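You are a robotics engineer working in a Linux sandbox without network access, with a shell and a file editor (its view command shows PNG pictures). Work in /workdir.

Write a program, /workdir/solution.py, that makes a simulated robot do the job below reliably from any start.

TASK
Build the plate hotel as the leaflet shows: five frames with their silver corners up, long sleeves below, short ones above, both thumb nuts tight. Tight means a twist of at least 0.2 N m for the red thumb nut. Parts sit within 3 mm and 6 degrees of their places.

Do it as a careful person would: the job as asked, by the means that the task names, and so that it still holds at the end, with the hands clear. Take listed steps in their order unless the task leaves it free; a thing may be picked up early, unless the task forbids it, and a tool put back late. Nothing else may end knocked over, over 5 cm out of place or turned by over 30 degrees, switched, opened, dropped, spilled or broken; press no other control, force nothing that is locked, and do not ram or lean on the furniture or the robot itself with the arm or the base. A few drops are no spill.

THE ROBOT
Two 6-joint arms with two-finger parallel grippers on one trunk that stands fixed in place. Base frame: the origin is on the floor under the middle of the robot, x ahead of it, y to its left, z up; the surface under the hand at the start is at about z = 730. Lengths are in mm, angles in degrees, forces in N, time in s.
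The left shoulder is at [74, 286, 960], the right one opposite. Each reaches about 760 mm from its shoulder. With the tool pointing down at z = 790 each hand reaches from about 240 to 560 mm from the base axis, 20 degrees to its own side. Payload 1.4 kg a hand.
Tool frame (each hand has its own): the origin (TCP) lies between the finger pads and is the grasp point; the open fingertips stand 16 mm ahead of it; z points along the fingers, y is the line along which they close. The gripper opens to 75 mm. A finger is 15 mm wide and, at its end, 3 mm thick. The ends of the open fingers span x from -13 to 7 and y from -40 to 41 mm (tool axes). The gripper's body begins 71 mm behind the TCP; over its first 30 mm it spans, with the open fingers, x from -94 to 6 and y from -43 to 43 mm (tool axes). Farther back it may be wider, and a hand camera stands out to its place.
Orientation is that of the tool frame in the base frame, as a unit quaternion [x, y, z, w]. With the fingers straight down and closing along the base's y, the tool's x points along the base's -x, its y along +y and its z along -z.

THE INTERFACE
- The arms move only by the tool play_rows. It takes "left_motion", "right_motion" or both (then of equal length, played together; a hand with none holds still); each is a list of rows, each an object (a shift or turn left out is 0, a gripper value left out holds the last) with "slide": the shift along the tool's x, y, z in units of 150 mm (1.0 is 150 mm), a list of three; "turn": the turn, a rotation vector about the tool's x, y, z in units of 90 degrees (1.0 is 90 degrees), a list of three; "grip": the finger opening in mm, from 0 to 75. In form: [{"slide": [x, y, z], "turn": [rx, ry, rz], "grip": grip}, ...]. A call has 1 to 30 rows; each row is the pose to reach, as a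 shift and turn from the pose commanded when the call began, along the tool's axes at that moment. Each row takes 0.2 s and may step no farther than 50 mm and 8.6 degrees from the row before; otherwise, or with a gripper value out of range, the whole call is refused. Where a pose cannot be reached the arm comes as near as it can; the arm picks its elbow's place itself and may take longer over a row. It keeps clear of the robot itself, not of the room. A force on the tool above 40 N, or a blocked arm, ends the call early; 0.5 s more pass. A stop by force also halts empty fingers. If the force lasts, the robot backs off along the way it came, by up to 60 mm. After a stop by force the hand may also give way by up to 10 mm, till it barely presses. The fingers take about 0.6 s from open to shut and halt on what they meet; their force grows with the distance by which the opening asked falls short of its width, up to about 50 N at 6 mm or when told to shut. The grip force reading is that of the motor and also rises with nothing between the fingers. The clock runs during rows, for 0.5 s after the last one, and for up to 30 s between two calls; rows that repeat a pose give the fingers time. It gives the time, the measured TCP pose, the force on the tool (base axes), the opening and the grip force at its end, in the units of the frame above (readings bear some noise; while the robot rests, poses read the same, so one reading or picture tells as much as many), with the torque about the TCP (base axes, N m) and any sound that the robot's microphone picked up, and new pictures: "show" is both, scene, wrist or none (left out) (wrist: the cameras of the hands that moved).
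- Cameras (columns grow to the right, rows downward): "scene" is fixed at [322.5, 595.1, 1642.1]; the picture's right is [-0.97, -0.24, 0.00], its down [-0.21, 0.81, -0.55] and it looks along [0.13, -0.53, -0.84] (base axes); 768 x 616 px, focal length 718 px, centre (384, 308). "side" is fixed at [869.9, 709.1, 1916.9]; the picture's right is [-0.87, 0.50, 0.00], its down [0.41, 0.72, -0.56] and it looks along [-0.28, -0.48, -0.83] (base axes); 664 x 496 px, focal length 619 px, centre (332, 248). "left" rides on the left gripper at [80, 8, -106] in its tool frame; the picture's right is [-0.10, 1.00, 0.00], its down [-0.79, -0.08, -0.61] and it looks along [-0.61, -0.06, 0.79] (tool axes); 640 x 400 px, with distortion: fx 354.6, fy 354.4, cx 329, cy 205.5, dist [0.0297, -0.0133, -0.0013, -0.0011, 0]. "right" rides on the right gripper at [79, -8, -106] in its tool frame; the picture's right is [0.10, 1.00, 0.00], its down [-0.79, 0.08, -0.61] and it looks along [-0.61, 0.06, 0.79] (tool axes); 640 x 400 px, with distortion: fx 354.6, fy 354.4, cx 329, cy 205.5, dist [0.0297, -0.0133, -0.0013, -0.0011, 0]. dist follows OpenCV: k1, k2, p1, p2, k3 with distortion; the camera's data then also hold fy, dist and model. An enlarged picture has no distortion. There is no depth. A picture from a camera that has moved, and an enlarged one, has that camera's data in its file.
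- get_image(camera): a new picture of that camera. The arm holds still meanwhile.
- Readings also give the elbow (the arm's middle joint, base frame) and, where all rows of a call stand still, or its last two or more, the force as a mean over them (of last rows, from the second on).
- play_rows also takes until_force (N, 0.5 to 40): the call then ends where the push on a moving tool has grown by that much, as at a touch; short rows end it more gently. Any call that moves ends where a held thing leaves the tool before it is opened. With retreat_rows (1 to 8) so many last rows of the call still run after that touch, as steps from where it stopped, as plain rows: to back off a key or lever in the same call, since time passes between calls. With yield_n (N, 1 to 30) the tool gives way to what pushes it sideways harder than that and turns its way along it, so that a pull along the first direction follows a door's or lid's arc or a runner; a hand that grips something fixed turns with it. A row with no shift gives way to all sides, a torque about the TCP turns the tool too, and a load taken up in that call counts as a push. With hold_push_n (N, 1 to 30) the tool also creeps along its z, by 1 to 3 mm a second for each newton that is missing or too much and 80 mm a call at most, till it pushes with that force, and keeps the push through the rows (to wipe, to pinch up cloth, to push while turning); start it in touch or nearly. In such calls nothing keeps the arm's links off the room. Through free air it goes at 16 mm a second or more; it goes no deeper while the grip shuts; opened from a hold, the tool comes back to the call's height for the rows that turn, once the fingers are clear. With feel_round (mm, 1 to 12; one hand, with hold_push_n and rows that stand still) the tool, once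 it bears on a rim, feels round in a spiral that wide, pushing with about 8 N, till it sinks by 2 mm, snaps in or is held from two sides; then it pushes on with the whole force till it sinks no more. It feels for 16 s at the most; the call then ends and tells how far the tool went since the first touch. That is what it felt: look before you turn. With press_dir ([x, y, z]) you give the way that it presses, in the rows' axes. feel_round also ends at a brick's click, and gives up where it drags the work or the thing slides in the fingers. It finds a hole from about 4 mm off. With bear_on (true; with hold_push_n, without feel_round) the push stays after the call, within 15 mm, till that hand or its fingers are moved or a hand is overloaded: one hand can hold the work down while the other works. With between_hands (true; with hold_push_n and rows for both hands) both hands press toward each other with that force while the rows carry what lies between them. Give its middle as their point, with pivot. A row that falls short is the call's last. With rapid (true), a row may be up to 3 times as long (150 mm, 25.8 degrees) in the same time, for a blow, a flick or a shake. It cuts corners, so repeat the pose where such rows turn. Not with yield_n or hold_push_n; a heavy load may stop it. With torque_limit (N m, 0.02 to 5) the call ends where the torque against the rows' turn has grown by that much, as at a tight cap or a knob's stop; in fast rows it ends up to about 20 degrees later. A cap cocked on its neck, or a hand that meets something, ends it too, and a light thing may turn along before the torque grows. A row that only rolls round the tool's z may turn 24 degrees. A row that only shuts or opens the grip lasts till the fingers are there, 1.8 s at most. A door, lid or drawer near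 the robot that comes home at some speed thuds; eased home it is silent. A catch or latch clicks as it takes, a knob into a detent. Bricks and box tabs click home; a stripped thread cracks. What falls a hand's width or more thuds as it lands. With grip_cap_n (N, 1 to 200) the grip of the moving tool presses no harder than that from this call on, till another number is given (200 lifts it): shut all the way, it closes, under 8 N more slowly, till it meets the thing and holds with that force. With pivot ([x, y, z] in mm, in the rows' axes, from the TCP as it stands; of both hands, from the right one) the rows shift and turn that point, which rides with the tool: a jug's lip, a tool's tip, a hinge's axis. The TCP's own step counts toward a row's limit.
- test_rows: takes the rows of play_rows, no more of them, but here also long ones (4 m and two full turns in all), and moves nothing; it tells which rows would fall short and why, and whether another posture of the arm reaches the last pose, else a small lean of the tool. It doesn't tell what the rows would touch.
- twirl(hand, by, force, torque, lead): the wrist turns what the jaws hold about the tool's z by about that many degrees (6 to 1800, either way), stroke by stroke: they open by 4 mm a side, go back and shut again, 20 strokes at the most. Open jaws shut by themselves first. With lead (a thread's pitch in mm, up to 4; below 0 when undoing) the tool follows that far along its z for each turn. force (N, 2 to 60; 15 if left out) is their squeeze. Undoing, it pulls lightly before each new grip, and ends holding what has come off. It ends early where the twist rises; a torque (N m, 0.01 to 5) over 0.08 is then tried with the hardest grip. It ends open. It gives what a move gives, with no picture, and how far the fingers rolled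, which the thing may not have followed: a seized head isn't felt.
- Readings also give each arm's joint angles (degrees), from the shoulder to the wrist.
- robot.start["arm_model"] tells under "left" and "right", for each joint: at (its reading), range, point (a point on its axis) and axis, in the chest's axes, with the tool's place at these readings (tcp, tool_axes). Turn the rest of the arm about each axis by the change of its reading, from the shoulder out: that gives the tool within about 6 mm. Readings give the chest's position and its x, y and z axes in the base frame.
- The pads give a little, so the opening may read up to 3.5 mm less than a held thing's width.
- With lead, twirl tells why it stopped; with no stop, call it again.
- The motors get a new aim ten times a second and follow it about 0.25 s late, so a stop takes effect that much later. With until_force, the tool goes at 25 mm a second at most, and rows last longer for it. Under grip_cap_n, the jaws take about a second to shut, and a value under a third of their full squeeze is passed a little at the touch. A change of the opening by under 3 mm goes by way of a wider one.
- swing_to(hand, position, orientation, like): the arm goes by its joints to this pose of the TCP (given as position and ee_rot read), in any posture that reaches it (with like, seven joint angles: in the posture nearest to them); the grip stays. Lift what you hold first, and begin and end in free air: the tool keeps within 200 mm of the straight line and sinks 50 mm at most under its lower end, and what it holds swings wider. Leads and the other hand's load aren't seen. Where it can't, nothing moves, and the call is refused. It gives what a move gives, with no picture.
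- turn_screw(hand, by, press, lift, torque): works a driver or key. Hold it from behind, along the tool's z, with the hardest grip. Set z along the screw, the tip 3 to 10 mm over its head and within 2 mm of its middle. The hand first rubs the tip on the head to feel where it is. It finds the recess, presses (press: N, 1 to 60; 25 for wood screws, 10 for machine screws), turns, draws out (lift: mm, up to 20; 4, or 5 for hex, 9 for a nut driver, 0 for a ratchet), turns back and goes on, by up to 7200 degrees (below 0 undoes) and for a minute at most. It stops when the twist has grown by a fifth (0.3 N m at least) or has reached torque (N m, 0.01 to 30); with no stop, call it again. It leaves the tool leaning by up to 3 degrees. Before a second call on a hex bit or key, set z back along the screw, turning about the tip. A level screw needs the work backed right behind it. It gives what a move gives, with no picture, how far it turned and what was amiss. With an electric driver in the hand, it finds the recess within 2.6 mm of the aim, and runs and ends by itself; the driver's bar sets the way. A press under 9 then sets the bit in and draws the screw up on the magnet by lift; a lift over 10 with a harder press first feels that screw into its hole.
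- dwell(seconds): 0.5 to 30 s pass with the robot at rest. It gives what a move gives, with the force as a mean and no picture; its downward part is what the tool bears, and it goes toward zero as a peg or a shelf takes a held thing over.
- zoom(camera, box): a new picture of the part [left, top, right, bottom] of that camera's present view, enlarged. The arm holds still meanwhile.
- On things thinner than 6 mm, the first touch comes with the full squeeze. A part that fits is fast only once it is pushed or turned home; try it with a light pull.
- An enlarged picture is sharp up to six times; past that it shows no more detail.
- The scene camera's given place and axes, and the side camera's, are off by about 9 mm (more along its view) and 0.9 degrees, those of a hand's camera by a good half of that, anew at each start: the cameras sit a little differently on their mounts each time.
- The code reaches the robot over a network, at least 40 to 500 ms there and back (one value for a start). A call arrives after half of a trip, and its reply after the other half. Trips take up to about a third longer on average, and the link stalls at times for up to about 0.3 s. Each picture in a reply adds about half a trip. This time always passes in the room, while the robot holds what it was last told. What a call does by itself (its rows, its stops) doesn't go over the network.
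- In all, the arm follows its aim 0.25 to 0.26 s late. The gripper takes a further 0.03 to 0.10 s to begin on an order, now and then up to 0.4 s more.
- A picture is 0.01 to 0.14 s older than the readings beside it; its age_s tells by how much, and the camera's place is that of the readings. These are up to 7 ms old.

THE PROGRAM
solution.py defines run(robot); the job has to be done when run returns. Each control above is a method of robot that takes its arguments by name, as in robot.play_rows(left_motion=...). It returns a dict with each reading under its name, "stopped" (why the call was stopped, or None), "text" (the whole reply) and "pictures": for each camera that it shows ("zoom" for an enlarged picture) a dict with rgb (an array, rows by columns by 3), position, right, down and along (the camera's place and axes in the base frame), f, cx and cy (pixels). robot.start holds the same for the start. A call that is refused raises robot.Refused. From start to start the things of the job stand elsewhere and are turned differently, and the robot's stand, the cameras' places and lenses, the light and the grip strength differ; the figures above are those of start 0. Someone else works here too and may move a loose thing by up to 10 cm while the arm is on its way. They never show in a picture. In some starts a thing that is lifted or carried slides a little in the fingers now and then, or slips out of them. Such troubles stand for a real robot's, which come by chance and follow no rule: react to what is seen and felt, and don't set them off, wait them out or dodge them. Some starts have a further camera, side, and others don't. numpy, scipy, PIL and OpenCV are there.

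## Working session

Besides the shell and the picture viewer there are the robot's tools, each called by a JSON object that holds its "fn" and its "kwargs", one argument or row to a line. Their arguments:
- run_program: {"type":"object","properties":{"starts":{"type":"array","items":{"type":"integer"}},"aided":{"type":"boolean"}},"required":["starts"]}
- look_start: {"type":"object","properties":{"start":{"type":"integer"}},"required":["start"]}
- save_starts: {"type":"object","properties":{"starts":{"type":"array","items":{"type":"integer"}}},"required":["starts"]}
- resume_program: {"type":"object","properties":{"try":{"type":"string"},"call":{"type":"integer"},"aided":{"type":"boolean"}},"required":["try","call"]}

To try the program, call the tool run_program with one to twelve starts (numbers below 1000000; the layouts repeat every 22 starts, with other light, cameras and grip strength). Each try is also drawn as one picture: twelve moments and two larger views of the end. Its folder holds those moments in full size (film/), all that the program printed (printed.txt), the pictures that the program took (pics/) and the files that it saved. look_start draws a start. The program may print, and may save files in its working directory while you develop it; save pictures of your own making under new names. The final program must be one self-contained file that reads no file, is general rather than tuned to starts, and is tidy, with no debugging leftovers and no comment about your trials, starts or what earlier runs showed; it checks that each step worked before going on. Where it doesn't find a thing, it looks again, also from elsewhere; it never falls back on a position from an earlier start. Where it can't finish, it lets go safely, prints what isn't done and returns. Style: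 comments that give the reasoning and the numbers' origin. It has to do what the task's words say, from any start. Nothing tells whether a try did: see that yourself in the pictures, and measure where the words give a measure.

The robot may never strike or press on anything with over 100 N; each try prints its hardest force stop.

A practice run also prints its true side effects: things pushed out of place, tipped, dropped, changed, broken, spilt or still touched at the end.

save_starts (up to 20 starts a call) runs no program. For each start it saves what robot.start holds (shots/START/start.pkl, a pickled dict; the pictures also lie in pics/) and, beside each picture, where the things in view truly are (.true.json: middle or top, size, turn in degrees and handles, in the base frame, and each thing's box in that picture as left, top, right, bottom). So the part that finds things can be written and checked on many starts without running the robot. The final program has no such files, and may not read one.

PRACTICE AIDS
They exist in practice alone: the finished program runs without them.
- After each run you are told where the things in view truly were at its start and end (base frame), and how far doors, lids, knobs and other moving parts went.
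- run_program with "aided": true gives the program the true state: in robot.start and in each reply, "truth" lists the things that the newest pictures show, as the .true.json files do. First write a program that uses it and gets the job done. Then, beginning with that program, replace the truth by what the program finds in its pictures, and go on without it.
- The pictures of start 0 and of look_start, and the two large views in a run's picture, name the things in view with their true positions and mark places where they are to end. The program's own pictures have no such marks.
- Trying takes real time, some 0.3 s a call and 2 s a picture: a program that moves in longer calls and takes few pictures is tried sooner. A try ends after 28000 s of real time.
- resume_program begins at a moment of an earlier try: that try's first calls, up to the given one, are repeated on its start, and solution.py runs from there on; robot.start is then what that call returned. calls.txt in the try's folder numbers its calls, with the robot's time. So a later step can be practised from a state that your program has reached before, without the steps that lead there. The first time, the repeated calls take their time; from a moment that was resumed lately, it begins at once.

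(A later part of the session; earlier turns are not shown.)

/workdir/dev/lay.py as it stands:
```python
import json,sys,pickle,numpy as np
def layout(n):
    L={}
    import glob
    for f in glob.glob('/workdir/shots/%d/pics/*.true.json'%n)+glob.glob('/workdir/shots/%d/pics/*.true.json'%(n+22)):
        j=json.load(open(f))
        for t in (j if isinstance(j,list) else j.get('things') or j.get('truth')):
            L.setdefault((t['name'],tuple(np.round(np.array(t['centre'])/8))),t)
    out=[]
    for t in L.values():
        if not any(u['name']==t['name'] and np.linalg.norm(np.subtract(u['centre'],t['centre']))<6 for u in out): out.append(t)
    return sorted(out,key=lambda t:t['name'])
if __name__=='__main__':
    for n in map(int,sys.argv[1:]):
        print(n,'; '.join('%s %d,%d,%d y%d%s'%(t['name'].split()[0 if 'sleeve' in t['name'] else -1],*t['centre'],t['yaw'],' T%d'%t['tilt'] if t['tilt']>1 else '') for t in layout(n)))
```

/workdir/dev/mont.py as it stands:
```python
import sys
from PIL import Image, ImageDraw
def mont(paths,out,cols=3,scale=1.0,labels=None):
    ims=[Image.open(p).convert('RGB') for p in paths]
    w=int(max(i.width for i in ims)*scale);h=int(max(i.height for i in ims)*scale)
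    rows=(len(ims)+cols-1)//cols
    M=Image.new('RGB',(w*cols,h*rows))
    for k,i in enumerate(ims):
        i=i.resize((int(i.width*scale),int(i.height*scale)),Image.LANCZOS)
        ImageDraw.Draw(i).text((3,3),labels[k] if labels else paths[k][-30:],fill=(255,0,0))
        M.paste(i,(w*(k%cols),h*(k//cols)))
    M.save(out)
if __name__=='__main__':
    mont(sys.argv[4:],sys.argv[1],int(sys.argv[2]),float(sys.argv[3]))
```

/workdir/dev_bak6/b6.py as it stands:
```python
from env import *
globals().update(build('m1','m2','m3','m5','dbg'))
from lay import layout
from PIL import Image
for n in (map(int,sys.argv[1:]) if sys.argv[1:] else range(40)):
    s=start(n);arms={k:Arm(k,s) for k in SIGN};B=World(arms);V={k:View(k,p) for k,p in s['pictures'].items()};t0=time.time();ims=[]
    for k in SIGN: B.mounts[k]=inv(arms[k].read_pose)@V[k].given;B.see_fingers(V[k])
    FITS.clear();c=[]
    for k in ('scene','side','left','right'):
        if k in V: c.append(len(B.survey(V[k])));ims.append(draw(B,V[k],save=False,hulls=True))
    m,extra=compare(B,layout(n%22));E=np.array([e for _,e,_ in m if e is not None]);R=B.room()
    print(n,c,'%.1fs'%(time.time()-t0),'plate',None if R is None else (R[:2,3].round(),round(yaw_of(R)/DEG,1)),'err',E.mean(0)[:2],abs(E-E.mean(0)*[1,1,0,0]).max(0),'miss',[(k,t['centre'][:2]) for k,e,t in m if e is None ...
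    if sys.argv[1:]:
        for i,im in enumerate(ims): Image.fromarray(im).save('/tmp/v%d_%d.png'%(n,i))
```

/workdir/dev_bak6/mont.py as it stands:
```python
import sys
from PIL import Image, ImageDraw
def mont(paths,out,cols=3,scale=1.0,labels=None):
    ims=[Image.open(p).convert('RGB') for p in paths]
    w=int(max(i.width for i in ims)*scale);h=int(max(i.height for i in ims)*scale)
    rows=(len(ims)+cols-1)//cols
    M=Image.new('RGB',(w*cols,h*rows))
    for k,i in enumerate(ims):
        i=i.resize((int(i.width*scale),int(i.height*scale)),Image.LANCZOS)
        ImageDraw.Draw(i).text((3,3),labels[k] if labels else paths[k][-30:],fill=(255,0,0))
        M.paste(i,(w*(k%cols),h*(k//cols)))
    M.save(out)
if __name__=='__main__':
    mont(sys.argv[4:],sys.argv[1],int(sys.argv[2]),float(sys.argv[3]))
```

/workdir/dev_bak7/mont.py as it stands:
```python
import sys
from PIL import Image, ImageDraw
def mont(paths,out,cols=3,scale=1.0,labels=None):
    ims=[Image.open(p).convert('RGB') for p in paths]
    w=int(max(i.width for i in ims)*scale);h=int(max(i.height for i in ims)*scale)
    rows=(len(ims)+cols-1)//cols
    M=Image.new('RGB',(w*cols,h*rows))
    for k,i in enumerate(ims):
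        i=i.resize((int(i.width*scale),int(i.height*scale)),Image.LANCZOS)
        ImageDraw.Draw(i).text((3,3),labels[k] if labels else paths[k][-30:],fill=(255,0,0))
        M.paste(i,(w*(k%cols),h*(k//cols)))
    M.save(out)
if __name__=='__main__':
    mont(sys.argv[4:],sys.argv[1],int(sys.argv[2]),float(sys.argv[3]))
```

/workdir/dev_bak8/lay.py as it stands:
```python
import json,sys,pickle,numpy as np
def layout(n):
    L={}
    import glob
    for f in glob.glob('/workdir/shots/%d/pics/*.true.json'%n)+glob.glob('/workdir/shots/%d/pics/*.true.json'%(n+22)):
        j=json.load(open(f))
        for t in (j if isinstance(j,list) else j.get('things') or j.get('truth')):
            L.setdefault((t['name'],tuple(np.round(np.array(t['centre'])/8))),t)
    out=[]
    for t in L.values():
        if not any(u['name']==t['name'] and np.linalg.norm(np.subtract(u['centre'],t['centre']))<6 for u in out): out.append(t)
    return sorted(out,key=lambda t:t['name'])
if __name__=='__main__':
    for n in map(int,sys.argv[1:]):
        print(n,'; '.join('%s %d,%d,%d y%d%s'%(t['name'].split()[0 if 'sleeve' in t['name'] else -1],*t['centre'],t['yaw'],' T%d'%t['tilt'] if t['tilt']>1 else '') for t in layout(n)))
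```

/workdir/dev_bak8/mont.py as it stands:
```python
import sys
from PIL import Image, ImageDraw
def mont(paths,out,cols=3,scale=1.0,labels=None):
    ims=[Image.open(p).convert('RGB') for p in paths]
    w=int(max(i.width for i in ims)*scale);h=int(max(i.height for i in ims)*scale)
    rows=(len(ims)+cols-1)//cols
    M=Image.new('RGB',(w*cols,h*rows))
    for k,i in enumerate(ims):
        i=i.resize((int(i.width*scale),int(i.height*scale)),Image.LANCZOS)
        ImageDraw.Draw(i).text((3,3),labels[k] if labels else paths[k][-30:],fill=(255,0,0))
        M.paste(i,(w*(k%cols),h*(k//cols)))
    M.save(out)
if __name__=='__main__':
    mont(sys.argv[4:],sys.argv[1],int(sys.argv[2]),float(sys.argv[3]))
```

```bash
cd /workdir; for s in 1 6 8 12 15 16; do echo "== $s"; grep -h "turned\|screw\|MISHAP\|found at 2" runs/021_start$s/say.txt | python3 -c "
import sys,re
L=[l.rstrip() for l in sys.stdin]
out=[]
for i,l in enumerate(L):
    if 'turned' in l:
        m=re.match(r'\s*(\S+)\s+turned (\S+) (\S+) (\S+) (\S+) (\[.*?\]) (\[.*?\]) twist (\S+) (\S+) ?(.*)',l)
        t,f,az,op,F,walk,off,tw,z,tr=m.groups()
        if float(F)>28 or float(tw)>.11: 
            tr=eval(tr) if tr else []
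            out.append('%s f%s az%.0f F%.0f walk%s tw%s z%s %s'%(t,f,float(az),float(F),walk.replace(' ',''),tw,z,[int(x[1]) for x in tr]))
    elif 'screw' in l or 'nut' in l or 'found at 20' in l: out.append(l)
print('\n'.join(out))
"; done
```

```text
== 1
 920.1 screw right 81.32 -28.68 209.12 46.0
1157.2 f203.29 az54 F16 walk[0.43-0.03] tw0.15 z0.04 [142]
1161.9 f203.2 az31 F34 walk[0.24-0.26] tw0.16 z0.04 [133]
1163.2 f203.2 az21 F34 walk[0.06-0.49] tw0.21 z0.04 [124]
1164.4 f203.2 az11 F34 walk[-0.16-0.81] tw0.3 z0.04 [114]
1170.1 f203.11 az31 F38 walk[1.63-0.22] tw0.33 z0.04 [111]
1178.4   found at 202.55 202.0
1223.0 screw left 44.52 -85.48 209.04 46.0
1445.7 f202.62 az-7 F17 walk[-0.82-0.12] tw0.19 z0.03 [91, 107]
1450.2 f202.45 az-15 F34 walk[-0.33-1.16] tw0.27 z0.03 [83, 107]
1451.7 f202.45 az-25 F34 walk[-0.56-1.71] tw0.32 z0.03 [75, 107]
1457.1 f202.39 az-15 F34 walk[-0.27-1.03] tw0.42 z0.03 [68, 107]
1464.1   found at 202.57 202.0
== 6
 863.5 screw right 97.21 -42.79 208.97 46.0
1090.8 f202.87 az41 F16 walk[-1.86-0.58] tw0.18 z0.04 [29]
1096.7 f202.7 az32 F32 walk[-0.06-0.3] tw0.25 z0.04 [20]
1098.0 f202.7 az22 F33 walk[-0.28-0.49] tw0.36 z0.04 [12]
1103.8 f202.63 az32 F32 walk[-0.4-0.87] tw0.46 z0.04 [5]
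1111.9   found at 202.48 202.0
1155.5 screw left 50.49 -99.51 209.01 46.0
1361.9 f203.12 az-20 F32 walk[0.66-0.56] tw0.05 z0.03 [-164, 4]
1363.3 f203.12 az-30 F32 walk[0.32-0.71] tw0.02 z0.03 [-174, 4]
1364.6 f203.12 az-40 F31 walk[-0.29-1.36] tw0.02 z0.03 [176, 4]
1371.0 f203.03 az-20 F32 walk[0.32-0.04] tw0.04 z0.03 [166, 4]
1372.4 f203.03 az-30 F32 walk[0.05-0.4] tw0.05 z0.03 [156, 4]
1373.8 f203.03 az-40 F32 walk[-0.36-0.91] tw0.02 z0.03 [146, 5]
1379.5 f202.93 az-20 F37 walk[0.32-0.14] tw0.04 z0.03 [135, 5]
1380.8 f202.93 az-30 F37 walk[-0.03-0.45] tw0.02 z0.03 [125, 5]
1382.2 f202.93 az-40 F36 walk[-0.56-0.93] tw0.02 z0.03 [115, 5]
1387.8 f202.84 az-20 F37 walk[0.31-0.54] tw0.06 z0.03 [105, 5]
1389.2 f202.84 az-30 F37 walk[-0.08-1.07] tw0.07 z0.03 [95, 5]
1390.5 f202.84 az-40 F37 walk[-0.61-1.5] tw0.03 z0.03 [85, 5]
1395.9 f202.75 az-20 F42 walk[0.830.07] tw0.02 z0.03 [75, 5]
1397.3 f202.75 az-30 F42 walk[0.19-0.56] tw0.03 z0.03 [65, 5]
1398.7 f202.75 az-40 F42 walk[-0.47-1.23] tw0.06 z0.03 [55, 5]
1404.5 f202.65 az-20 F42 walk[0.44-0.03] tw0.05 z0.03 [45, 5]
1405.9 f202.65 az-30 F42 walk[0.02-0.8] tw0.09 z0.03 [35, 5]
1407.2 f202.65 az-40 F42 walk[-0.42-1.11] tw0.06 z0.03 [25, 5]
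1412.6 f202.56 az-20 F42 walk[0.480.29] tw0.07 z0.03 [15, 5]
1414.0 f202.56 az-30 F42 walk[0.170.01] tw0.18 z0.03 [6, 5]
1415.4 f202.56 az-40 F42 walk[-0.3-0.43] tw0.22 z0.03 [-4, 5]
1421.2 f202.46 az-20 F43 walk[0.570.03] tw0.32 z0.03 [-14, 5]
1426.7 f202.43 az-20 F43 walk[0.64-0.3] tw0.44 z0.03 [-22, 5]
1433.8   found at 202.28 202.0
== 8
 872.7 screw right 94.98 -45.02 209.29 46.0
1016.8 MISHAP the fingers missed the thumb nut
1024.0 screw right 94.96 -45.04 205.47 46.0
1062.4 f204.31 az30 F34 walk[0.33-0.37] tw0.0 z0.06 [113]
1063.9 f204.31 az20 F34 walk[-0.18-0.41] tw0.04 z0.06 [103]
1065.4 f204.31 az10 F35 walk[-0.42-0.78] tw0.01 z0.06 [93]
1071.8 f204.22 az30 F34 walk[0.230.55] tw0.02 z0.06 [83]
1073.4 f204.22 az20 F34 walk[0.36-0.03] tw-0.02 z0.06 [73]
1074.9 f204.22 az10 F34 walk[0.2-0.01] tw0.0 z0.06 [63]
1081.2 f204.13 az30 F34 walk[0.330.52] tw0.01 z0.06 [53]
1082.8 f204.13 az20 F34 walk[0.030.12] tw0.04 z0.06 [43]
1084.3 f204.13 az10 F34 walk[-0.04-0.03] tw0.0 z0.06 [33]
1090.2 f204.03 az30 F39 walk[0.460.47] tw0.02 z0.06 [23]
1091.8 f204.03 az20 F38 walk[0.270.12] tw0.07 z0.06 [13]
1093.3 f204.03 az10 F39 walk[0.130.06] tw0.0 z0.06 [3]
1099.2 f203.94 az30 F39 walk[-0.041.36] tw0.01 z0.06 [-7]
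1100.8 f203.94 az20 F39 walk[-0.250.96] tw0.01 z0.06 [-16]
1102.3 f203.94 az10 F39 walk[-0.490.94] tw0.01 z0.06 [-26]
1108.3 f203.85 az30 F39 walk[0.20.48] tw0.03 z0.06 [-36]
1109.8 f203.85 az20 F39 walk[-0.140.13] tw0.01 z0.06 [-46]
1111.3 f203.85 az10 F39 walk[-0.190.01] tw0.0 z0.06 [-56]
1117.1 f203.75 az30 F41 walk[0.160.59] tw0.01 z0.06 [-66]
1118.6 f203.75 az20 F41 walk[0.020.08] tw-0.02 z0.06 [-76]
1120.1 f203.75 az10 F41 walk[-0.32-0.07] tw0.01 z0.06 [-86]
1125.8 f203.66 az30 F45 walk[0.190.29] tw0.0 z0.06 [-95]
1127.3 f203.66 az20 F44 walk[-0.05-0.01] tw0.0 z0.06 [-105]
1128.8 f203.66 az10 F44 walk[-0.29-0.03] tw0.01 z0.06 [-115]
1134.8 f203.56 az30 F43 walk[-0.1.11] tw0.01 z0.06 [-125]
1136.3 f203.56 az20 F42 walk[-0.270.75] tw-0.03 z0.06 [-134]
1137.9 f203.56 az10 F43 walk[-0.30.22] tw0.03 z0.06 [-144]
1143.8 f203.47 az30 F45 walk[0.320.66] tw-0.02 z0.06 [-154]
1145.3 f203.47 az20 F45 walk[0.21-0.] tw0.03 z0.06 [-164]
1146.8 f203.47 az10 F45 walk[0.210.26] tw0.0 z0.06 [-175]
1152.5 f203.38 az30 F45 walk[0.510.41] tw0.0 z0.06 [176]
1154.1 f203.38 az20 F44 walk[0.07-0.01] tw0.02 z0.06 [166]
1155.6 f203.38 az10 F45 walk[-0.020.24] tw-0.01 z0.06 [156]
1161.4 f203.28 az30 F45 walk[0.560.46] tw0.0 z0.06 [147]
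1162.9 f203.28 az20 F45 walk[0.01-0.07] tw0.0 z0.06 [137]
1164.5 f203.28 az10 F44 walk[-0.05-0.27] tw-0.01 z0.06 [126]
1170.8 f203.19 az30 F51 walk[0.40.72] tw0.04 z0.06 [116]
1172.3 f203.19 az20 F50 walk[0.350.54] tw0.03 z0.06 [106]
1173.8 f203.19 az10 F51 walk[-0.150.54] tw0.0 z0.06 [96]
1179.3 f203.1 az30 F57 walk[0.480.96] tw0.0 z0.06 [86]
1180.9 f203.1 az20 F57 walk[0.320.58] tw-0.03 z0.06 [76]
1182.4 f203.1 az10 F57 walk[0.160.49] tw0.02 z0.06 [66]
1188.0 f203.0 az30 F57 walk[0.410.34] tw0.02 z0.06 [56]
1189.5 f203.0 az20 F57 walk[-0.110.1] tw0.07 z0.06 [47]
1191.0 f203.0 az10 F57 walk[0.040.23] tw0.01 z0.06 [37]
1192.5 MISHAP the thumb nut does not get tight
1198.7 screw right 94.97 -45.03 203.19 46.0
1224.5 f202.57 az30 F38 walk[-0.19-0.15] tw0.0 z0.06 [-1]
1226.0 f202.57 az20 F39 walk[-0.38-0.13] tw0.06 z0.06 [-11]
1227.5 f202.57 az10 F38 walk[-0.62-0.49] tw-0.01 z0.06 [-20]
1234.0 f202.48 az30 F34 walk[0.360.29] tw0.08 z0.06 [-30]
1235.6 f202.48 az20 F34 walk[0.24-0.06] tw0.0 z0.06 [-40]
1237.2 f202.48 az10 F33 walk[-0.240.02] tw0.04 z0.06 [-50]
1243.5 f202.38 az30 F33 walk[0.171.16] tw-0.02 z0.06 [-60]
1245.0 f202.38 az20 F34 walk[-0.510.73] tw0.05 z0.06 [-69]
1246.5 f202.38 az10 F33 walk[-0.230.49] tw0.05 z0.06 [-79]
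1253.0 f202.29 az30 F33 walk[0.530.82] tw0.08 z0.06 [-89]
1254.5 f202.29 az20 F33 walk[0.470.23] tw0.15 z0.06 [-98]
1256.0 f202.29 az10 F33 walk[0.18-0.12] tw0.13 z0.06 [-108]
1262.3 f202.2 az30 F39 walk[-0.261.36] tw0.18 z0.06 [-118]
1264.0 f202.2 az20 F39 walk[-0.241.11] tw0.16 z0.06 [-127]
1265.4 f202.2 az10 F39 walk[-0.651.14] tw0.27 z0.06 [-136]
1271.4 f202.1 az30 F39 walk[0.40.87] tw0.34 z0.06 [-145]
1276.6 f202.07 az30 F43 walk[0.440.93] tw0.38 z0.06 [-153]
1284.7   found at 202.45 202.0
1336.3 screw left 44.9 -95.1 209.2 46.0
1560.3 f202.76 az-11 F16 walk[-0.1-0.13] tw0.2 z0.05 [-21, -154]
1566.2 f202.58 az-20 F34 walk[-0.-0.74] tw0.2 z0.05 [-30, -154]
1567.7 f202.58 az-30 F33 walk[-0.25-0.54] tw0.29 z0.05 [-39, -154]
1573.7 f202.52 az-20 F34 walk[0.380.14] tw0.35 z0.05 [-47, -154]
1581.2   found at 201.96 202.0
== 12
 964.8 screw right 87.26 -32.74 209.2 46.0
1163.8 f204.2 az32 F33 walk[-0.07-0.41] tw0.02 z0.05 [77]
1165.7 f204.2 az22 F33 walk[-0.46-0.64] tw0.02 z0.05 [67]
1167.5 f204.2 az12 F33 walk[-0.72-0.64] tw-0.03 z0.05 [57]
1174.8 f204.1 az32 F32 walk[0.210.33] tw0.03 z0.05 [48]
1176.7 f204.1 az22 F33 walk[0.02-0.47] tw0.04 z0.05 [38]
1178.6 f204.1 az12 F33 walk[-0.31-0.54] tw-0.04 z0.05 [27]
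1185.9 f204.01 az32 F33 walk[-0.070.36] tw0.03 z0.05 [18]
1187.7 f204.01 az22 F33 walk[0.01-0.09] tw0.03 z0.05 [8]
1189.6 f204.01 az12 F33 walk[-0.33-0.24] tw0.03 z0.05 [-2]
1196.7 f203.92 az32 F38 walk[0.160.44] tw0.01 z0.05 [-12]
1198.6 f203.92 az22 F38 walk[-0.08-0.06] tw0.03 z0.05 [-22]
1200.5 f203.92 az12 F38 walk[-0.27-0.13] tw0.06 z0.05 [-32]
1207.3 f203.82 az32 F40 walk[0.320.61] tw-0.02 z0.05 [-42]
1209.2 f203.82 az22 F40 walk[0.13-0.18] tw0.01 z0.05 [-52]
1211.0 f203.82 az12 F40 walk[0.08-0.51] tw0.03 z0.05 [-62]
1217.6 f203.73 az32 F41 walk[0.270.27] tw0.01 z0.05 [-71]
1219.5 f203.73 az22 F40 walk[0.21-0.05] tw0.0 z0.05 [-81]
1221.4 f203.73 az12 F40 walk[-0.43-0.05] tw0.02 z0.05 [-91]
1228.0 f203.64 az32 F44 walk[0.330.28] tw0.01 z0.05 [-100]
1229.8 f203.64 az22 F44 walk[-0.02-0.19] tw0.04 z0.05 [-110]
1231.7 f203.64 az12 F44 walk[-0.22-0.33] tw0.01 z0.05 [-120]
1238.2 f203.54 az32 F43 walk[-0.570.89] tw0.01 z0.05 [-130]
1240.1 f203.54 az22 F44 walk[-0.660.6] tw0.02 z0.05 [-140]
1242.0 f203.54 az12 F44 walk[-0.670.36] tw0.0 z0.05 [-150]
1248.9 f203.45 az32 F43 walk[0.370.71] tw0.01 z0.05 [-159]
1250.7 f203.45 az22 F43 walk[0.210.3] tw0.04 z0.05 [-168]
1252.6 f203.45 az12 F44 walk[-0.06-0.12] tw0.05 z0.05 [-179]
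1259.4 f203.35 az32 F44 walk[-0.050.49] tw0.02 z0.05 [172]
1261.2 f203.35 az22 F44 walk[-0.230.04] tw0.04 z0.05 [162]
1263.1 f203.35 az12 F43 walk[-0.580.08] tw0.05 z0.05 [152]
1269.8 f203.26 az32 F46 walk[0.1.09] tw0.04 z0.05 [143]
1271.6 f203.26 az22 F46 walk[-0.110.77] tw0.0 z0.05 [133]
1273.5 f203.26 az12 F46 walk[-0.380.46] tw0.02 z0.05 [123]
1279.9 f203.17 az32 F55 walk[0.070.59] tw0.04 z0.05 [114]
1281.9 f203.17 az22 F55 walk[-0.140.26] tw0.02 z0.05 [104]
1283.8 f203.17 az12 F55 walk[-0.260.34] tw0.04 z0.05 [94]
1290.2 f203.07 az32 F55 walk[0.20.83] tw0.0 z0.05 [85]
1292.1 f203.07 az22 F55 walk[-0.280.31] tw0.02 z0.05 [75]
1294.0 f203.07 az12 F55 walk[-0.160.16] tw0.03 z0.05 [65]
1300.5 f202.98 az32 F55 walk[0.290.41] tw0.07 z0.05 [56]
1302.4 f202.98 az22 F55 walk[0.16-0.11] tw0.1 z0.05 [46]
1304.3 f202.98 az12 F55 walk[-0.05-0.12] tw0.12 z0.05 [36]
1310.6 f202.89 az32 F55 walk[-0.20.74] tw0.15 z0.05 [27]
1312.5 f202.89 az22 F56 walk[-0.340.47] tw0.23 z0.05 [17]
1314.4 f202.89 az12 F55 walk[-0.560.55] tw0.29 z0.05 [7]
1316.2 MISHAP the thumb nut does not get tight
1323.1 screw right 87.21 -32.79 203.0 46.0
1344.3 f202.06 az63 F18 walk[-6.59-1.18] tw0.12 z0.03 [7]
1350.7 f202.0 az32 F36 walk[0.4-0.05] tw0.37 z0.03 [1]
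1357.5 f202.0 az32 F32 walk[-0.56-0.15] tw0.25 z0.03 [0]
1359.4 f202.0 az22 F33 walk[-0.86-0.19] tw0.41 z0.03 [-5]
1369.0   found at 202.76 202.0
1419.3 screw left 39.7 -80.3 209.11 46.0
1691.4 f202.59 az-56 F16 walk[-2.28-1.92] tw0.23 z0.04 [-6, -91]
1699.4 f202.29 az-15 F32 walk[-0.05-0.9] tw0.28 z0.04 [-6, -100]
1701.2 f202.29 az-25 F32 walk[-1.09-1.44] tw0.27 z0.04 [-6, -105]
1703.2 f202.29 az-35 F32 walk[-1.94-1.41] tw0.43 z0.04 [-6, -111]
1710.2 f202.19 az-15 F31 walk[0.2-1.49] tw0.43 z0.04 [-6, -112]
1718.7   found at 201.58 202.0
== 15
 818.6 screw right 84.61 -35.39 209.15 46.0
1043.1 f203.92 az-11 F16 walk[1.55-2.42] tw0.15 z0.04 [107]
1049.3 f203.62 az30 F34 walk[-0.460.09] tw0.22 z0.04 [98]
1050.7 f203.62 az20 F34 walk[-0.24-0.12] tw0.32 z0.04 [88]
1057.4 f203.56 az30 F35 walk[0.28-0.01] tw0.35 z0.04 [83]
1065.8   found at 202.65 202.0
1122.2 MISHAP the thumb nut does not go on its rod
== 16
1058.3 screw right 86.76 -43.24 209.2 38.0
1323.1 f202.89 az35 F16 walk[-1.13-0.03] tw0.13 z0.04 [-171]
1328.9 f202.89 az-17 F16 walk[1.310.69] tw0.16 z0.04 [170]
1338.3 f202.57 az27 F32 walk[-0.30.37] tw0.3 z0.04 [161]
1345.8 f202.54 az27 F33 walk[0.06-0.31] tw0.43 z0.04 [155]
1356.6   found at 202.66 202.0
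1416.1 screw left 38.27 -91.73 209.07 46.0
1639.8 f203.52 az-22 F32 walk[-0.32-0.82] tw0.07 z0.03 [97, 151]
1642.3 f203.52 az-32 F33 walk[-0.63-1.39] tw0.08 z0.03 [87, 151]
1644.6 f203.52 az-42 F32 walk[-0.98-2.19] tw0.02 z0.03 [77, 151]
1652.6 f203.42 az-22 F32 walk[-0.32-0.85] tw0.03 z0.03 [66, 151]
1654.9 f203.42 az-32 F33 walk[-0.37-1.42] tw0.1 z0.03 [57, 151]
1657.1 f203.42 az-42 F33 walk[-0.75-2.04] tw0.04 z0.03 [47, 151]
1665.2 f203.33 az-22 F32 walk[-0.39-0.63] tw0.04 z0.03 [36, 151]
1667.6 f203.33 az-32 F33 walk[-0.35-1.06] tw0.0 z0.03 [27, 151]
1669.8 f203.33 az-42 F32 walk[-0.95-2.03] tw0.05 z0.03 [16, 151]
1677.4 f203.24 az-22 F38 walk[0.02-0.2] tw0.06 z0.03 [7, 151]
1679.7 f203.24 az-32 F38 walk[-0.32-0.88] tw0.03 z0.03 [-3, 151]
1682.2 f203.24 az-42 F38 walk[-0.37-1.72] tw0.06 z0.03 [-13, 151]
1689.7 f203.14 az-22 F42 walk[-0.33-0.85] tw0.03 z0.03 [-23, 151]
1692.1 f203.14 az-32 F42 walk[-0.43-1.8] tw0.08 z0.03 [-33, 151]
1694.4 f203.14 az-42 F42 walk[-0.97-2.32] tw0.02 z0.03 [-43, 151]
1701.8 f203.05 az-22 F41 walk[-0.52-0.76] tw0.04 z0.03 [-53, 151]
1704.0 f203.05 az-32 F42 walk[-0.72-1.29] tw0.04 z0.03 [-63, 151]
1706.3 f203.05 az-42 F42 walk[-0.76-2.08] tw0.1 z0.03 [-73, 151]
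1713.9 f202.96 az-22 F43 walk[-0.66-0.84] tw0.04 z0.03 [-82, 151]
1716.2 f202.96 az-32 F43 walk[-0.59-1.42] tw0.03 z0.03 [-92, 151]
1718.4 f202.96 az-42 F43 walk[-1.11-1.98] tw0.05 z0.03 [-103, 151]
1726.3 f202.86 az-22 F44 walk[-0.11-0.25] tw0.06 z0.03 [-112, 151]
1728.5 f202.86 az-32 F44 walk[0.07-0.61] tw0.1 z0.03 [-122, 151]
1730.8 f202.86 az-42 F44 walk[-0.43-1.42] tw0.07 z0.03 [-133, 151]
1738.5 f202.77 az-22 F42 walk[-0.14-0.32] tw0.05 z0.03 [-143, 151]
1740.8 f202.77 az-32 F43 walk[-0.18-0.77] tw0.07 z0.03 [-153, 151]
1743.1 f202.77 az-42 F43 walk[-0.21-1.11] tw0.07 z0.03 [-163, 151]
1750.5 f202.67 az-22 F43 walk[-0.2-0.46] tw0.09 z0.03 [-173, 151]
1752.7 f202.67 az-32 F43 walk[-0.54-0.94] tw0.14 z0.03 [178, 151]
1755.1 f202.67 az-42 F43 walk[-0.88-1.93] tw0.14 z0.03 [168, 151]
1762.8 f202.58 az-22 F46 walk[0.060.33] tw0.23 z0.03 [159, 151]
1765.1 f202.58 az-32 F46 walk[-0.34-0.25] tw0.31 z0.03 [150, 151]
1771.9 f202.52 az-22 F55 walk[0.08-0.37] tw0.4 z0.03 [141, 151]
1781.1   found at 202.61 202.0
```

```bash
cd /workdir; awk '$1>1000 && $1<1063' runs/021_start8/say.txt | cut -c1-220; echo; awk '$1>1140 && $1<1164' runs/021_start12/say.txt | cut -c1-200;  awk '$1>1345 && $1<1362' runs/021_start6/say.txt | cut -c1-200; awk '$1>1620 && $1<1640' runs/021_start16/say.txt | cut -c1-200; echo; awk '$1>880 && $1<913' runs/021_start0/say.txt | cut -c1-200; cat dev/b6.py; head -3 runs/021_start0/calls.txt
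```

```text
1007.1   turned 205.62 -45.02 26.5 17.3 [-2.77 -0.67] [-0.71 -0.19 -4.51] twist -0.0 0.05 
1016.8 MISHAP the fingers missed the thumb nut
1016.8 STATE 606 14 False
1024.0 STATE 610 14 True
1024.0     pic 178 scene  
1024.0 screw right 94.96 -45.04 205.47 46.0
1029.2     pic 179 right  fi!0.54/1.00
1029.2     pic 180 right nut nu0.88/1.00
1046.9   turned 204.84 -45.04 26.5 16.3 [-0.28 -0.25] [0.46 2.59 0.08] twist 0.0 0.06 
1056.3   turned 204.4 66.96 26.4 16.6 [-12.43  -4.68] [ -6.48   8.55 -14.56] twist 0.03 0.06 [(942.0, 123.0)]
1062.4   turned 204.31 29.96 26.2 34.4 [ 0.33 -0.37] [-0.58  0.47 -2.91] twist 0.0 0.06 [(942.0, 113.0)]

1146.8   turned 204.65 -32.74 26.4 16.7 [-4.47  2.24] [-2.95 -0.36 -5.06] twist 0.02 0.05 
1156.9   turned 204.27 63.26 26.7 16.2 [-14.68  -5.09] [-10.59   8.85 -19.53] twist 0.01 0.05 [(941.0, 87.0)]
1163.8   turned 204.2 32.26 26.1 33.4 [-0.07 -0.41] [-1.39  0.62 -4.89] twist 0.02 0.05 [(941.0, 77.0)]
1345.7   turned 203.59 0.49 26.3 16.1 [ 0.99 -1.29] [-0.07  2.19 -0.84] twist 0.02 0.03 [(941.0, -58.0), (940.0, 4.0)]
1348.0   turned 203.59 -24.51 26.3 16.4 [ 0.58 -2.92] [-0.69  0.31 -1.27] twist -0.01 0.03 [(941.0, -83.0), (940.0, 4.0)]
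1349.8   turned 203.59 -49.51 26.3 16.3 [-0.57 -4.12] [-0.58 -1.66 -1.94] twist 0.04 0.03 [(940.0, -107.0), (940.0, 4.0)]
1351.6   turned 203.59 -74.51 26.3 15.3 [-1.6  -4.78] [ 0.54 -2.93 -2.46] twist 0.06 0.03 [(940.0, -132.0), (940.0, 4.0)]
1353.4   turned 203.59 -99.51 26.3 16.2 [-2.51 -5.04] [ 2.13 -3.28 -3.35] twist 0.03 0.03 [(940.0, -156.0), (940.0, 4.0)]
1361.9   turned 203.12 -19.51 25.9 31.5 [ 0.66 -0.56] [-0.63  0.72 -1.32] twist 0.05 0.03 [(940.0, -164.0), (940.0, 4.0)]
1621.9   turned 203.92 -13.73 26.7 16.4 [-0.71 -1.7 ] [-2.22  1.44 -5.77] twist 0.09 0.03 [(941.0, -175.0), (939.0, 150.0)]
1625.2   turned 203.92 -39.73 26.7 16.0 [-0.77 -2.57] [-2.12 -0.39 -6.31] twist 0.0 0.03 [(941.0, 158.0), (940.0, 150.0)]
1627.9   turned 203.92 -65.73 26.7 16.3 [-1.19 -3.03] [-1.48 -1.85 -6.51] twist 0.07 0.03 [(941.0, 132.0), (939.0, 151.0)]
1630.6   turned 203.92 -91.73 26.7 17.2 [-5.3  -1.74] [ -1.69  -6.46 -13.33] twist 0.03 0.03 [(941.0, 106.0), (940.0, 152.0)]
1639.8   turned 203.52 -21.73 26.3 32.1 [-0.32 -0.82] [-0.08  0.98 -3.31] twist 0.07 0.03 [(941.0, 97.0), (940.0, 151.0)]

 882.8   turned 209.04 -44.61 26.2 19.5 [-0.08  0.06] [ 0.13  0.21 -1.59] twist 0.03 0.06 
 895.2   turned 208.6 -44.61 26.2 17.2 [1.12 1.42] [-0.03  1.49  0.33] twist 0.02 0.06 
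 904.6 MISHAP the fingers missed the thumb nut
 904.6 STATE 532 14 False
 912.2 STATE 536 14 True
 912.2     pic 156 scene  
 912.2 screw right 95.36 -44.64 208.32 46.0
import pickle,sys,numpy as np
np.set_printoptions(precision=2,suppress=True,linewidth=220)
L=pickle.load(open(sys.argv[1]+'/log.pkl','rb'));s=sys.argv[2];D=np.pi/180
for e in L:
    if float(sys.argv[3])<=e['t']<=float(sys.argv[4]):
        a=e[s];print(e['t'],'q',a['q']/D,'cmd-q-lead',(a['cmd']-a['q']-a['lead'])/D,'F',a['F'],'M',a['M'],a['open'],e['stopped'] or '')
1 4.1 s swing_to
2 7.0 s play_rows
3 7.8 s swing_to
```

```bash
cd /workdir; python3 dev/b6.py runs/021_start8 right 995 1060 | cut -c1-220; echo; python3 dev/b6.py runs/021_start0 right 894 905 | cut -c1-220;  python3 dev/b6.py runs/021_start12 right 1135 1160 | cut -c1-220
```

```text
995.5 q [ 37.71  52.27 -50.76  75.35  43.93  77.01] cmd-q-lead [ 0.25  0.81 -0.13  0.33  1.12  0.6 ] F [-3.1, -5.0, -0.5] M [-0.02, 0.03, 0.02] 42.5 
1000.2 q [ 15.    52.06 -49.83  73.51 -47.02 -77.22] cmd-q-lead [-0.13  1.18 -1.23  2.34  0.03 -1.01] F [-4.6, 0.2, -3.4] M [-0.01, -0.01, -0.04] 42.7 
1002.2 q [ 14.99  52.16 -50.17  74.51 -46.91 -77.85] cmd-q-lead [-0.12  1.07 -0.9   1.33 -0.08 -0.39] F [1.4, 1.4, 1.1] M [-0.07, 0.12, 0.01] 26.4 
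1007.1 q [ 37.71  51.69 -49.2   74.12  44.21  75.97] cmd-q-lead [ 0.25  1.35 -1.51  1.43  0.84  1.65] F [-3.1, -4.0, 0.6] M [-0.13, 0.18, 0.05] 26.5 
1008.2 q [ 37.77  51.94 -50.33  75.18  44.31  77.04] cmd-q-lead [ 0.19  1.1  -0.37  0.36  0.74  0.58] F [-4.7, -4.3, -1.3] M [0.04, 0.0, 0.02] 42.3 
1012.9 q [ 15.01  51.94 -49.57  73.3  -46.98 -77.1 ] cmd-q-lead [-0.14  1.24 -1.32  2.4  -0.01 -1.13] F [-5.3, -2.0, -2.0] M [0.02, 0.01, 0.0] 42.5 
1014.6 q [ 14.99  52.31 -50.28  74.88 -46.88 -78.1 ] cmd-q-lead [-0.12  0.88 -0.6   0.83 -0.11 -0.13] F [-5.4, -0.4, -2.0] M [0.04, -0.02, -0.03] 31.6 
1015.9 q [ 14.95  52.3  -50.14  74.8  -47.   -78.08] cmd-q-lead [-0.08  0.89 -0.74  0.9   0.01 -0.16] F [-3.4, 0.1, -2.4] M [0.05, -0.03, -0.06] 31.6 
1016.8 q [ 14.95  52.29 -50.1   74.77 -47.   -78.08] cmd-q-lead [-0.08  0.9  -0.78  0.93  0.01 -0.16] F [-4.6, -0.5, -1.6] M [0.05, -0.03, -0.05] 31.6 
1019.6 q [ 15.03  52.48 -50.34  74.93 -46.91 -78.13] cmd-q-lead [-0.09 -0.14  0.15 -0.11 -0.09  0.05] F [-1.0, -0.3, 0.8] M [0.01, -0.02, -0.01] 49.6 
1024.0 q [-0.57 -2.05  8.95 71.08 -1.23 -2.39] cmd-q-lead [ 0.39 -0.84  0.45 -0.57  0.6   0.69] F [1.2, -1.4, 1.8] M [0.04, 0.05, 0.04] 49.6 
1029.2 q [26.5  19.66 -0.09 19.95 -1.17 -0.19] cmd-q-lead [ 0.37  0.93 -0.74 -1.08  0.84  0.58] F [-2.8, -2.0, 0.1] M [-0.02, 0.03, 0.05] 46.6 
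1031.5 q [26.63 20.52  5.52 13.93 -0.91 -0.12] cmd-q-lead [ 0.22  1.04  0.92 -1.29  0.56  0.51] F [-0.3, -0.4, 2.2] M [-0.01, 0.07, 0.03] 42.3 
1033.0 q [ 22.56  21.71   3.55  15.88 -14.07 -13.1 ] cmd-q-lead [-0.11  1.01 -0.92  1.   -0.75 -0.86] F [-4.2, -1.5, -0.7] M [0.02, -0.08, -0.08] 42.3 
1034.3 q [25.47 20.75  5.39 13.96 -5.88 -4.62] cmd-q-lead [ 0.19 -1.6   0.84 -1.07  1.09  0.68] F [3.4, 1.2, 0.3] M [-0.04, 0.03, 0.06] 42.3 
1035.5 q [27.94 20.59  5.16 14.23  3.1   3.82] cmd-q-lead [ 0.14 -1.57 -0.85  0.61  1.03  0.89] F [1.0, -0.1, -2.3] M [0.03, -0.02, 0.07] 42.3 
1036.8 q [30.35 21.6   3.67 15.72 12.09 12.65] cmd-q-lead [ 0.08  1.12 -1.04  1.16  0.83  0.86] F [-2.5, -2.4, -2.0] M [0.05, -0.04, 0.04] 42.3 
1040.3 q [ 15.12  51.75 -48.84  73.04 -46.99 -77.21] cmd-q-lead [-0.22  1.35 -1.73  2.45  0.02 -0.94] F [-4.9, -1.5, -2.8] M [0.06, 0.04, -0.02] 42.3 
1042.2 q [ 14.98  52.51 -50.66  74.83 -47.32 -78.07] cmd-q-lead [-0.08  0.59  0.1   0.65  0.35 -0.08] F [0.5, 0.7, 2.8] M [-0.04, -0.13, -0.02] 26.5 
1046.9 q [ 37.68  51.77 -50.02  74.09  44.32  76.05] cmd-q-lead [ 0.3   1.31 -0.51  1.37  0.75  1.65] F [-2.4, -4.3, 0.5] M [-0.12, 0.17, 0.06] 26.5 
1047.9 q [ 37.66  52.15 -50.36  75.49  44.26  77.53] cmd-q-lead [ 0.32  0.93 -0.18 -0.03  0.81  0.17] F [-4.5, -3.8, -1.5] M [0.03, 0.04, 0.04] 42.3 
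1052.6 q [ 15.05  51.91 -49.35  73.18 -47.29 -76.87] cmd-q-lead [-0.15  1.15 -1.04  2.17  0.32 -1.28] F [-4.1, -0.1, -2.9] M [0.02, -0.01, 0.01] 42.5 
1054.7 q [ 15.1   52.38 -50.78  74.96 -46.99 -77.93] cmd-q-lead [-0.2   0.68  0.39  0.39  0.03 -0.22] F [-6.2, -0.3, -0.1] M [0.01, -0.13, -0.04] 26.4 
1056.3 q [ 18.13  30.51  -9.88  35.15 -34.34 -41.29] cmd-q-lead [ 0.06 -2.33  0.61 -3.16  0.27  1.37] F [3.8, 1.2, -0.1] M [-0.14, -0.08, 0.09] 26.4 
1057.7 q [ 18.09  29.44  -9.95  32.66 -34.18 -39.98] cmd-q-lead [ 0.1  -1.26  0.68 -0.67  0.11  0.07] F [1.2, 1.2, -0.3] M [-0.02, 0.01, -0.02] 42.3 
1059.3 q [ 23.06  21.74   3.56  16.16 -14.49 -13.66] cmd-q-lead [ 0.25 -1.57  1.07 -1.32  0.94  0.91] F [4.3, 1.3, 0.3] M [-0.02, 0.07, 0.04] 42.3 

895.2 q [ 36.61  56.04 -58.6   81.16  41.75  75.52] cmd-q-lead [ 0.16  1.17 -0.2   0.83  0.42  1.95] F [-2.9, -2.7, 0.2] M [-0.09, 0.21, 0.08] 26.2 
896.3 q [ 36.58  56.05 -57.33  81.04  41.85  76.69] cmd-q-lead [ 0.19  1.17 -1.47  0.95  0.32  0.77] F [-0.2, -1.1, -0.2] M [0.02, 0.0, -0.01] 42.1 
901.3 q [ 14.27  56.86 -57.98  81.56 -49.27 -77.07] cmd-q-lead [-0.25  0.35 -0.7   0.35 -0.55 -0.86] F [-5.3, -0.9, -1.6] M [-0.06, 0.0, -0.02] 42.1 
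902.9 q [ 14.24  56.92 -57.64  81.05 -49.13 -77.33] cmd-q-lead [-0.22  0.28 -1.04  0.85 -0.69 -0.59] F [-3.6, 0.3, 0.4] M [-0.02, 0.02, -0.17] 31.9 
903.7 q [ 14.23  57.01 -57.82  81.16 -49.13 -77.33] cmd-q-lead [-0.21  0.19 -0.85  0.75 -0.69 -0.59] F [-4.3, 0.2, -0.3] M [0.02, -0.01, -0.13] 31.9 
904.6 q [ 14.23  57.01 -57.82  81.16 -49.13 -77.33] cmd-q-lead [-0.21  0.19 -0.85  0.75 -0.69 -0.59] F [-3.5, -0.1, 0.3] M [-0.02, 0.0, -0.14] 31.9 
1135.6 q [ 39.96  50.37 -47.25  62.04  41.1   63.83] cmd-q-lead [ 0.2   0.91 -0.07  0.24  0.93  0.69] F [-1.7, -2.0, -0.4] M [0.01, 0.01, 0.06] 42.6 
1140.1 q [ 19.52  50.3  -46.5   60.51 -43.78 -60.28] cmd-q-lead [-0.22  1.   -0.78  1.74 -0.68 -1.11] F [-5.2, -0.9, -2.2] M [-0.01, -0.01, -0.05] 42.6 
1142.4 q [ 19.45  50.75 -47.3   61.82 -43.65 -61.04] cmd-q-lead [-0.15  0.56  0.02  0.43 -0.82 -0.35] F [-6.8, -0.7, -0.4] M [0.01, -0.16, -0.08] 26.4 
1146.8 q [ 39.92  50.21 -46.44  61.62  40.49  62.78] cmd-q-lead [ 0.24  1.04 -0.74  0.54  1.53  1.75] F [-3.8, -5.5, 0.6] M [-0.05, 0.03, 0.07] 26.4 
1148.1 q [ 39.92  50.39 -47.25  61.94  41.36  63.86] cmd-q-lead [0.24 0.86 0.07 0.23 0.66 0.67] F [-3.2, -2.2, -0.2] M [0.0, 0.0, 0.02] 42.3 
1152.5 q [ 19.47  50.62 -47.11  60.76 -43.98 -60.35] cmd-q-lead [-0.17  0.66 -0.03  1.38 -0.48 -1.05] F [-5.9, -0.3, -2.2] M [0.03, 0.0, -0.04] 42.3 
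1155.0 q [ 19.45  51.06 -47.99  62.27 -43.84 -61.21] cmd-q-lead [-0.15  0.22  0.85 -0.13 -0.62 -0.18] F [-6.1, -1.2, -0.2] M [0.0, -0.08, -0.06] 26.7 
1156.9 q [ 22.7   34.13 -14.99  32.47 -30.31 -32.45] cmd-q-lead [ 0.18 -2.6   0.52 -3.83  0.21  1.44] F [5.2, 0.3, 0.1] M [-0.11, -0.1, 0.06] 26.7 
1158.6 q [ 22.68  33.18 -15.48  29.7  -30.16 -31.4 ] cmd-q-lead [ 0.2  -1.65  1.01 -1.06  0.07  0.4 ] F [3.4, 1.4, -0.3] M [0.02, 0.06, 0.0] 41.7 
```

```bash
cd /workdir; grep -n "105[0-9]\.\|106[0-3]\." runs/021_start8/calls.txt; ls runs/021_start8/pics | wc -l; ls runs/021_start8/pics | grep png | sed -n 180,192p; ls runs/021_start8/pics | head; du -sh runs; df -h /workdir | tail -1
```

```text
624:624 1052.6 s play_rows
625:625 1054.7 s play_rows
626:626 1056.3 s play_rows
627:627 1056.5 s get_image
628:628 1057.7 s play_rows
629:629 1059.3 s play_rows
630:630 1061.1 s play_rows
631:631 1062.4 s play_rows
632:632 1062.5 s get_image
633:633 1063.9 s play_rows
504
700_right.png
702_right.png
704_right.png
709_right.png
711_right.png
713_right.png
718_right.png
720_right.png
722_right.png
727_right.png
729_right.png
731_right.png
736_right.png
000_left.json
000_left.png
000_right.json
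000_right.png
000_scene.json
000_scene.png
000_side.json
000_side.png
008_left.json
008_left.png
2.5G	runs
/dev/vda        252G  4.3G   77G   6% /
```

```bash
cd /workdir; ls runs/021_start8/pics | grep "^6[0-3].*png"; rm -f /tmp/m.png; python3 dev/mont.py /tmp/m.png 2 1 runs/021_start8/pics/627_right.png runs/021_start8/pics/632_right.png; cat runs/021_start8/pics/627_right.json | head -40 | tr -d ' \n'
```

```text
600_scene.png
603_right.pngTraceback (most recent call last):
  File "/workdir/dev/mont.py", line 14, in <module>
    mont(sys.argv[4:],sys.argv[1],int(sys.argv[2]),float(sys.argv[3]))
    ~~~~^^^^^^^^^^^^^^^^^^^^^^^^^^^^^^^^^^^^^^^^^^^^^^^^^^^^^^^^^^^^^^
  File "/workdir/dev/mont.py", line 4, in mont
    ims=[Image.open(p).convert('RGB') for p in paths]
         ~~~~~~~~~~^^^
    fp = builtins.open(filename, "rb")
FileNotFoundError: [Errno 2] No such file or directory: 'runs/021_start8/pics/627_right.png'
cat: runs/021_start8/pics/627_right.json: No such file or directory
```

View /tmp/m.png

```text
The path /tmp/m.png does not exist. Please provide a valid path.
```

```bash
cd /workdir; ls runs/021_start8/pics | grep png | tr '\n' ' ' | cut -c1500-; echo; ls runs/021_start12/pics | grep png | tail -90 | head -30| tr '\n' ' '; grep -n " 115[0-9]\." runs/021_start12/calls.txt
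```

```text
t.png 374_zoom.png 383_right.png 384_scene.png 389_left.png 397_left.png 404_left.png 405_scene.png 408_left.png 415_left.png 420_left.png 421_right.png 422_zoom.png 428_left.png 429_right.png 430_zoom.png 441_right.png 442_scene.png 447_right.png 452_scene.png 455_right.png 464_right.png 469_right.png 470_left.png 471_zoom.png 474_right.png 475_left.png 476_zoom.png 486_left.png 487_scene.png 492_left.png 499_left.png 503_left.png 504_right.png 505_zoom.png 516_right.png 517_scene.png 522_right.png 531_right.png 535_right.png 536_left.png 537_zoom.png 543_right.png 544_left.png 545_zoom.png 550_right.png 551_left.png 552_zoom.png 557_right.png 558_left.png 559_zoom.png 571_left.png 572_scene.png 577_right.png 584_right.png 588_right.png 589_left.png 590_zoom.png 600_scene.png 603_right.png 660_scene.png 663_right.png 676_right.png 681_right.png 683_right.png 685_right.png 690_right.png 692_right.png 694_right.png 700_right.png 702_right.png 704_right.png 709_right.png 711_right.png 713_right.png 718_right.png 720_right.png 722_right.png 727_right.png 729_right.png 731_right.png 736_right.png 738_right.png 740_right.png 745_right.png 747_right.png 749_right.png 754_right.png 757_right.png 759_right.png 764_right.png 766_right.png 768_right.png 773_right.png 775_right.png 777_right.png 782_right.png 784_right.png 786_right.png 791_right.png 793_right.png 795_right.png 800_right.png 802_right.png 804_right.png 809_right.png 811_right.png 813_right.png 820_scene.png 823_right.png 832_right.png 837_right.png 839_right.png 841_right.png 846_right.png 848_right.png 850_right.png 855_right.png 857_right.png 859_right.png 864_right.png 866_right.png 868_right.png 874_right.png 876_right.png 878_right.png 883_right.png 888_right.png 894_left.png 895_scene.png 900_left.png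 907_left.png 911_left.png 912_right.png 913_zoom.png 926_scene.png 929_left.png 988_left.png 990_left.png 992_left.png 994_left.png 996_left.png 

588_left.png 589_zoom.png 599_scene.png 602_right.png 670_right.png 675_right.png 677_right.png 679_right.png 684_right.png 686_right.png 688_right.png 693_right.png 695_right.png 698_right.png 703_right.png 705_right.png 707_right.png 712_right.png 714_right.png 716_right.png 721_right.png 723_right.png 725_right.png 730_right.png 732_right.png 734_right.png 739_right.png 741_right.png 743_right.png 748_right.png 616:616 1152.5 s play_rows
617:617 1155.0 s play_rows
618:618 1156.9 s play_rows
619:619 1157.2 s get_image
620:620 1158.6 s play_rows
```

```bash
cd /workdir; cat runs/021_start8/pics/676_right.json | tr -d ' \n'; echo; grep -n "get_image" runs/021_start8/calls.txt | sed -n '128,145p' | tr '\n' ';'; rm -f /tmp/m.png; python3 dev/mont.py /tmp/m.png 2 1 runs/021_start8/pics/676_right.png runs/021_start8/pics/681_right.png
```

```text
{"position":[481.9,-200.8,967.4],"right":[-0.9513,0.2901,-0.1044],"down":[-0.0748,0.1114,0.991],"along":[0.2991,0.9505,-0.0843],"f":354.6,"cx":329.0,"cy":205.5,"fy":354.4,"dist":[0.0297,-0.0133,-0.0013,-0.0011,0],"model":"radial","age_s":0.021}
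557:557 875.9 s get_image;611:611 1024.2 s get_image;614:614 1029.4 s get_image;627:627 1056.5 s get_image;632:632 1062.5 s get_image;634:634 1064.0 s get_image;636:636 1065.5 s get_image;641:641 1072.0 s get_image;643:643 1073.5 s get_image;645:645 1075.1 s get_image;650:650 1081.4 s get_image;652:652 1082.9 s get_image;654:654 1084.4 s get_image;659:659 1090.4 s get_image;661:661 1091.9 s get_image;663:663 1093.4 s get_image;668:668 1099.3 s get_image;670:670 1101.0 s get_image;
```

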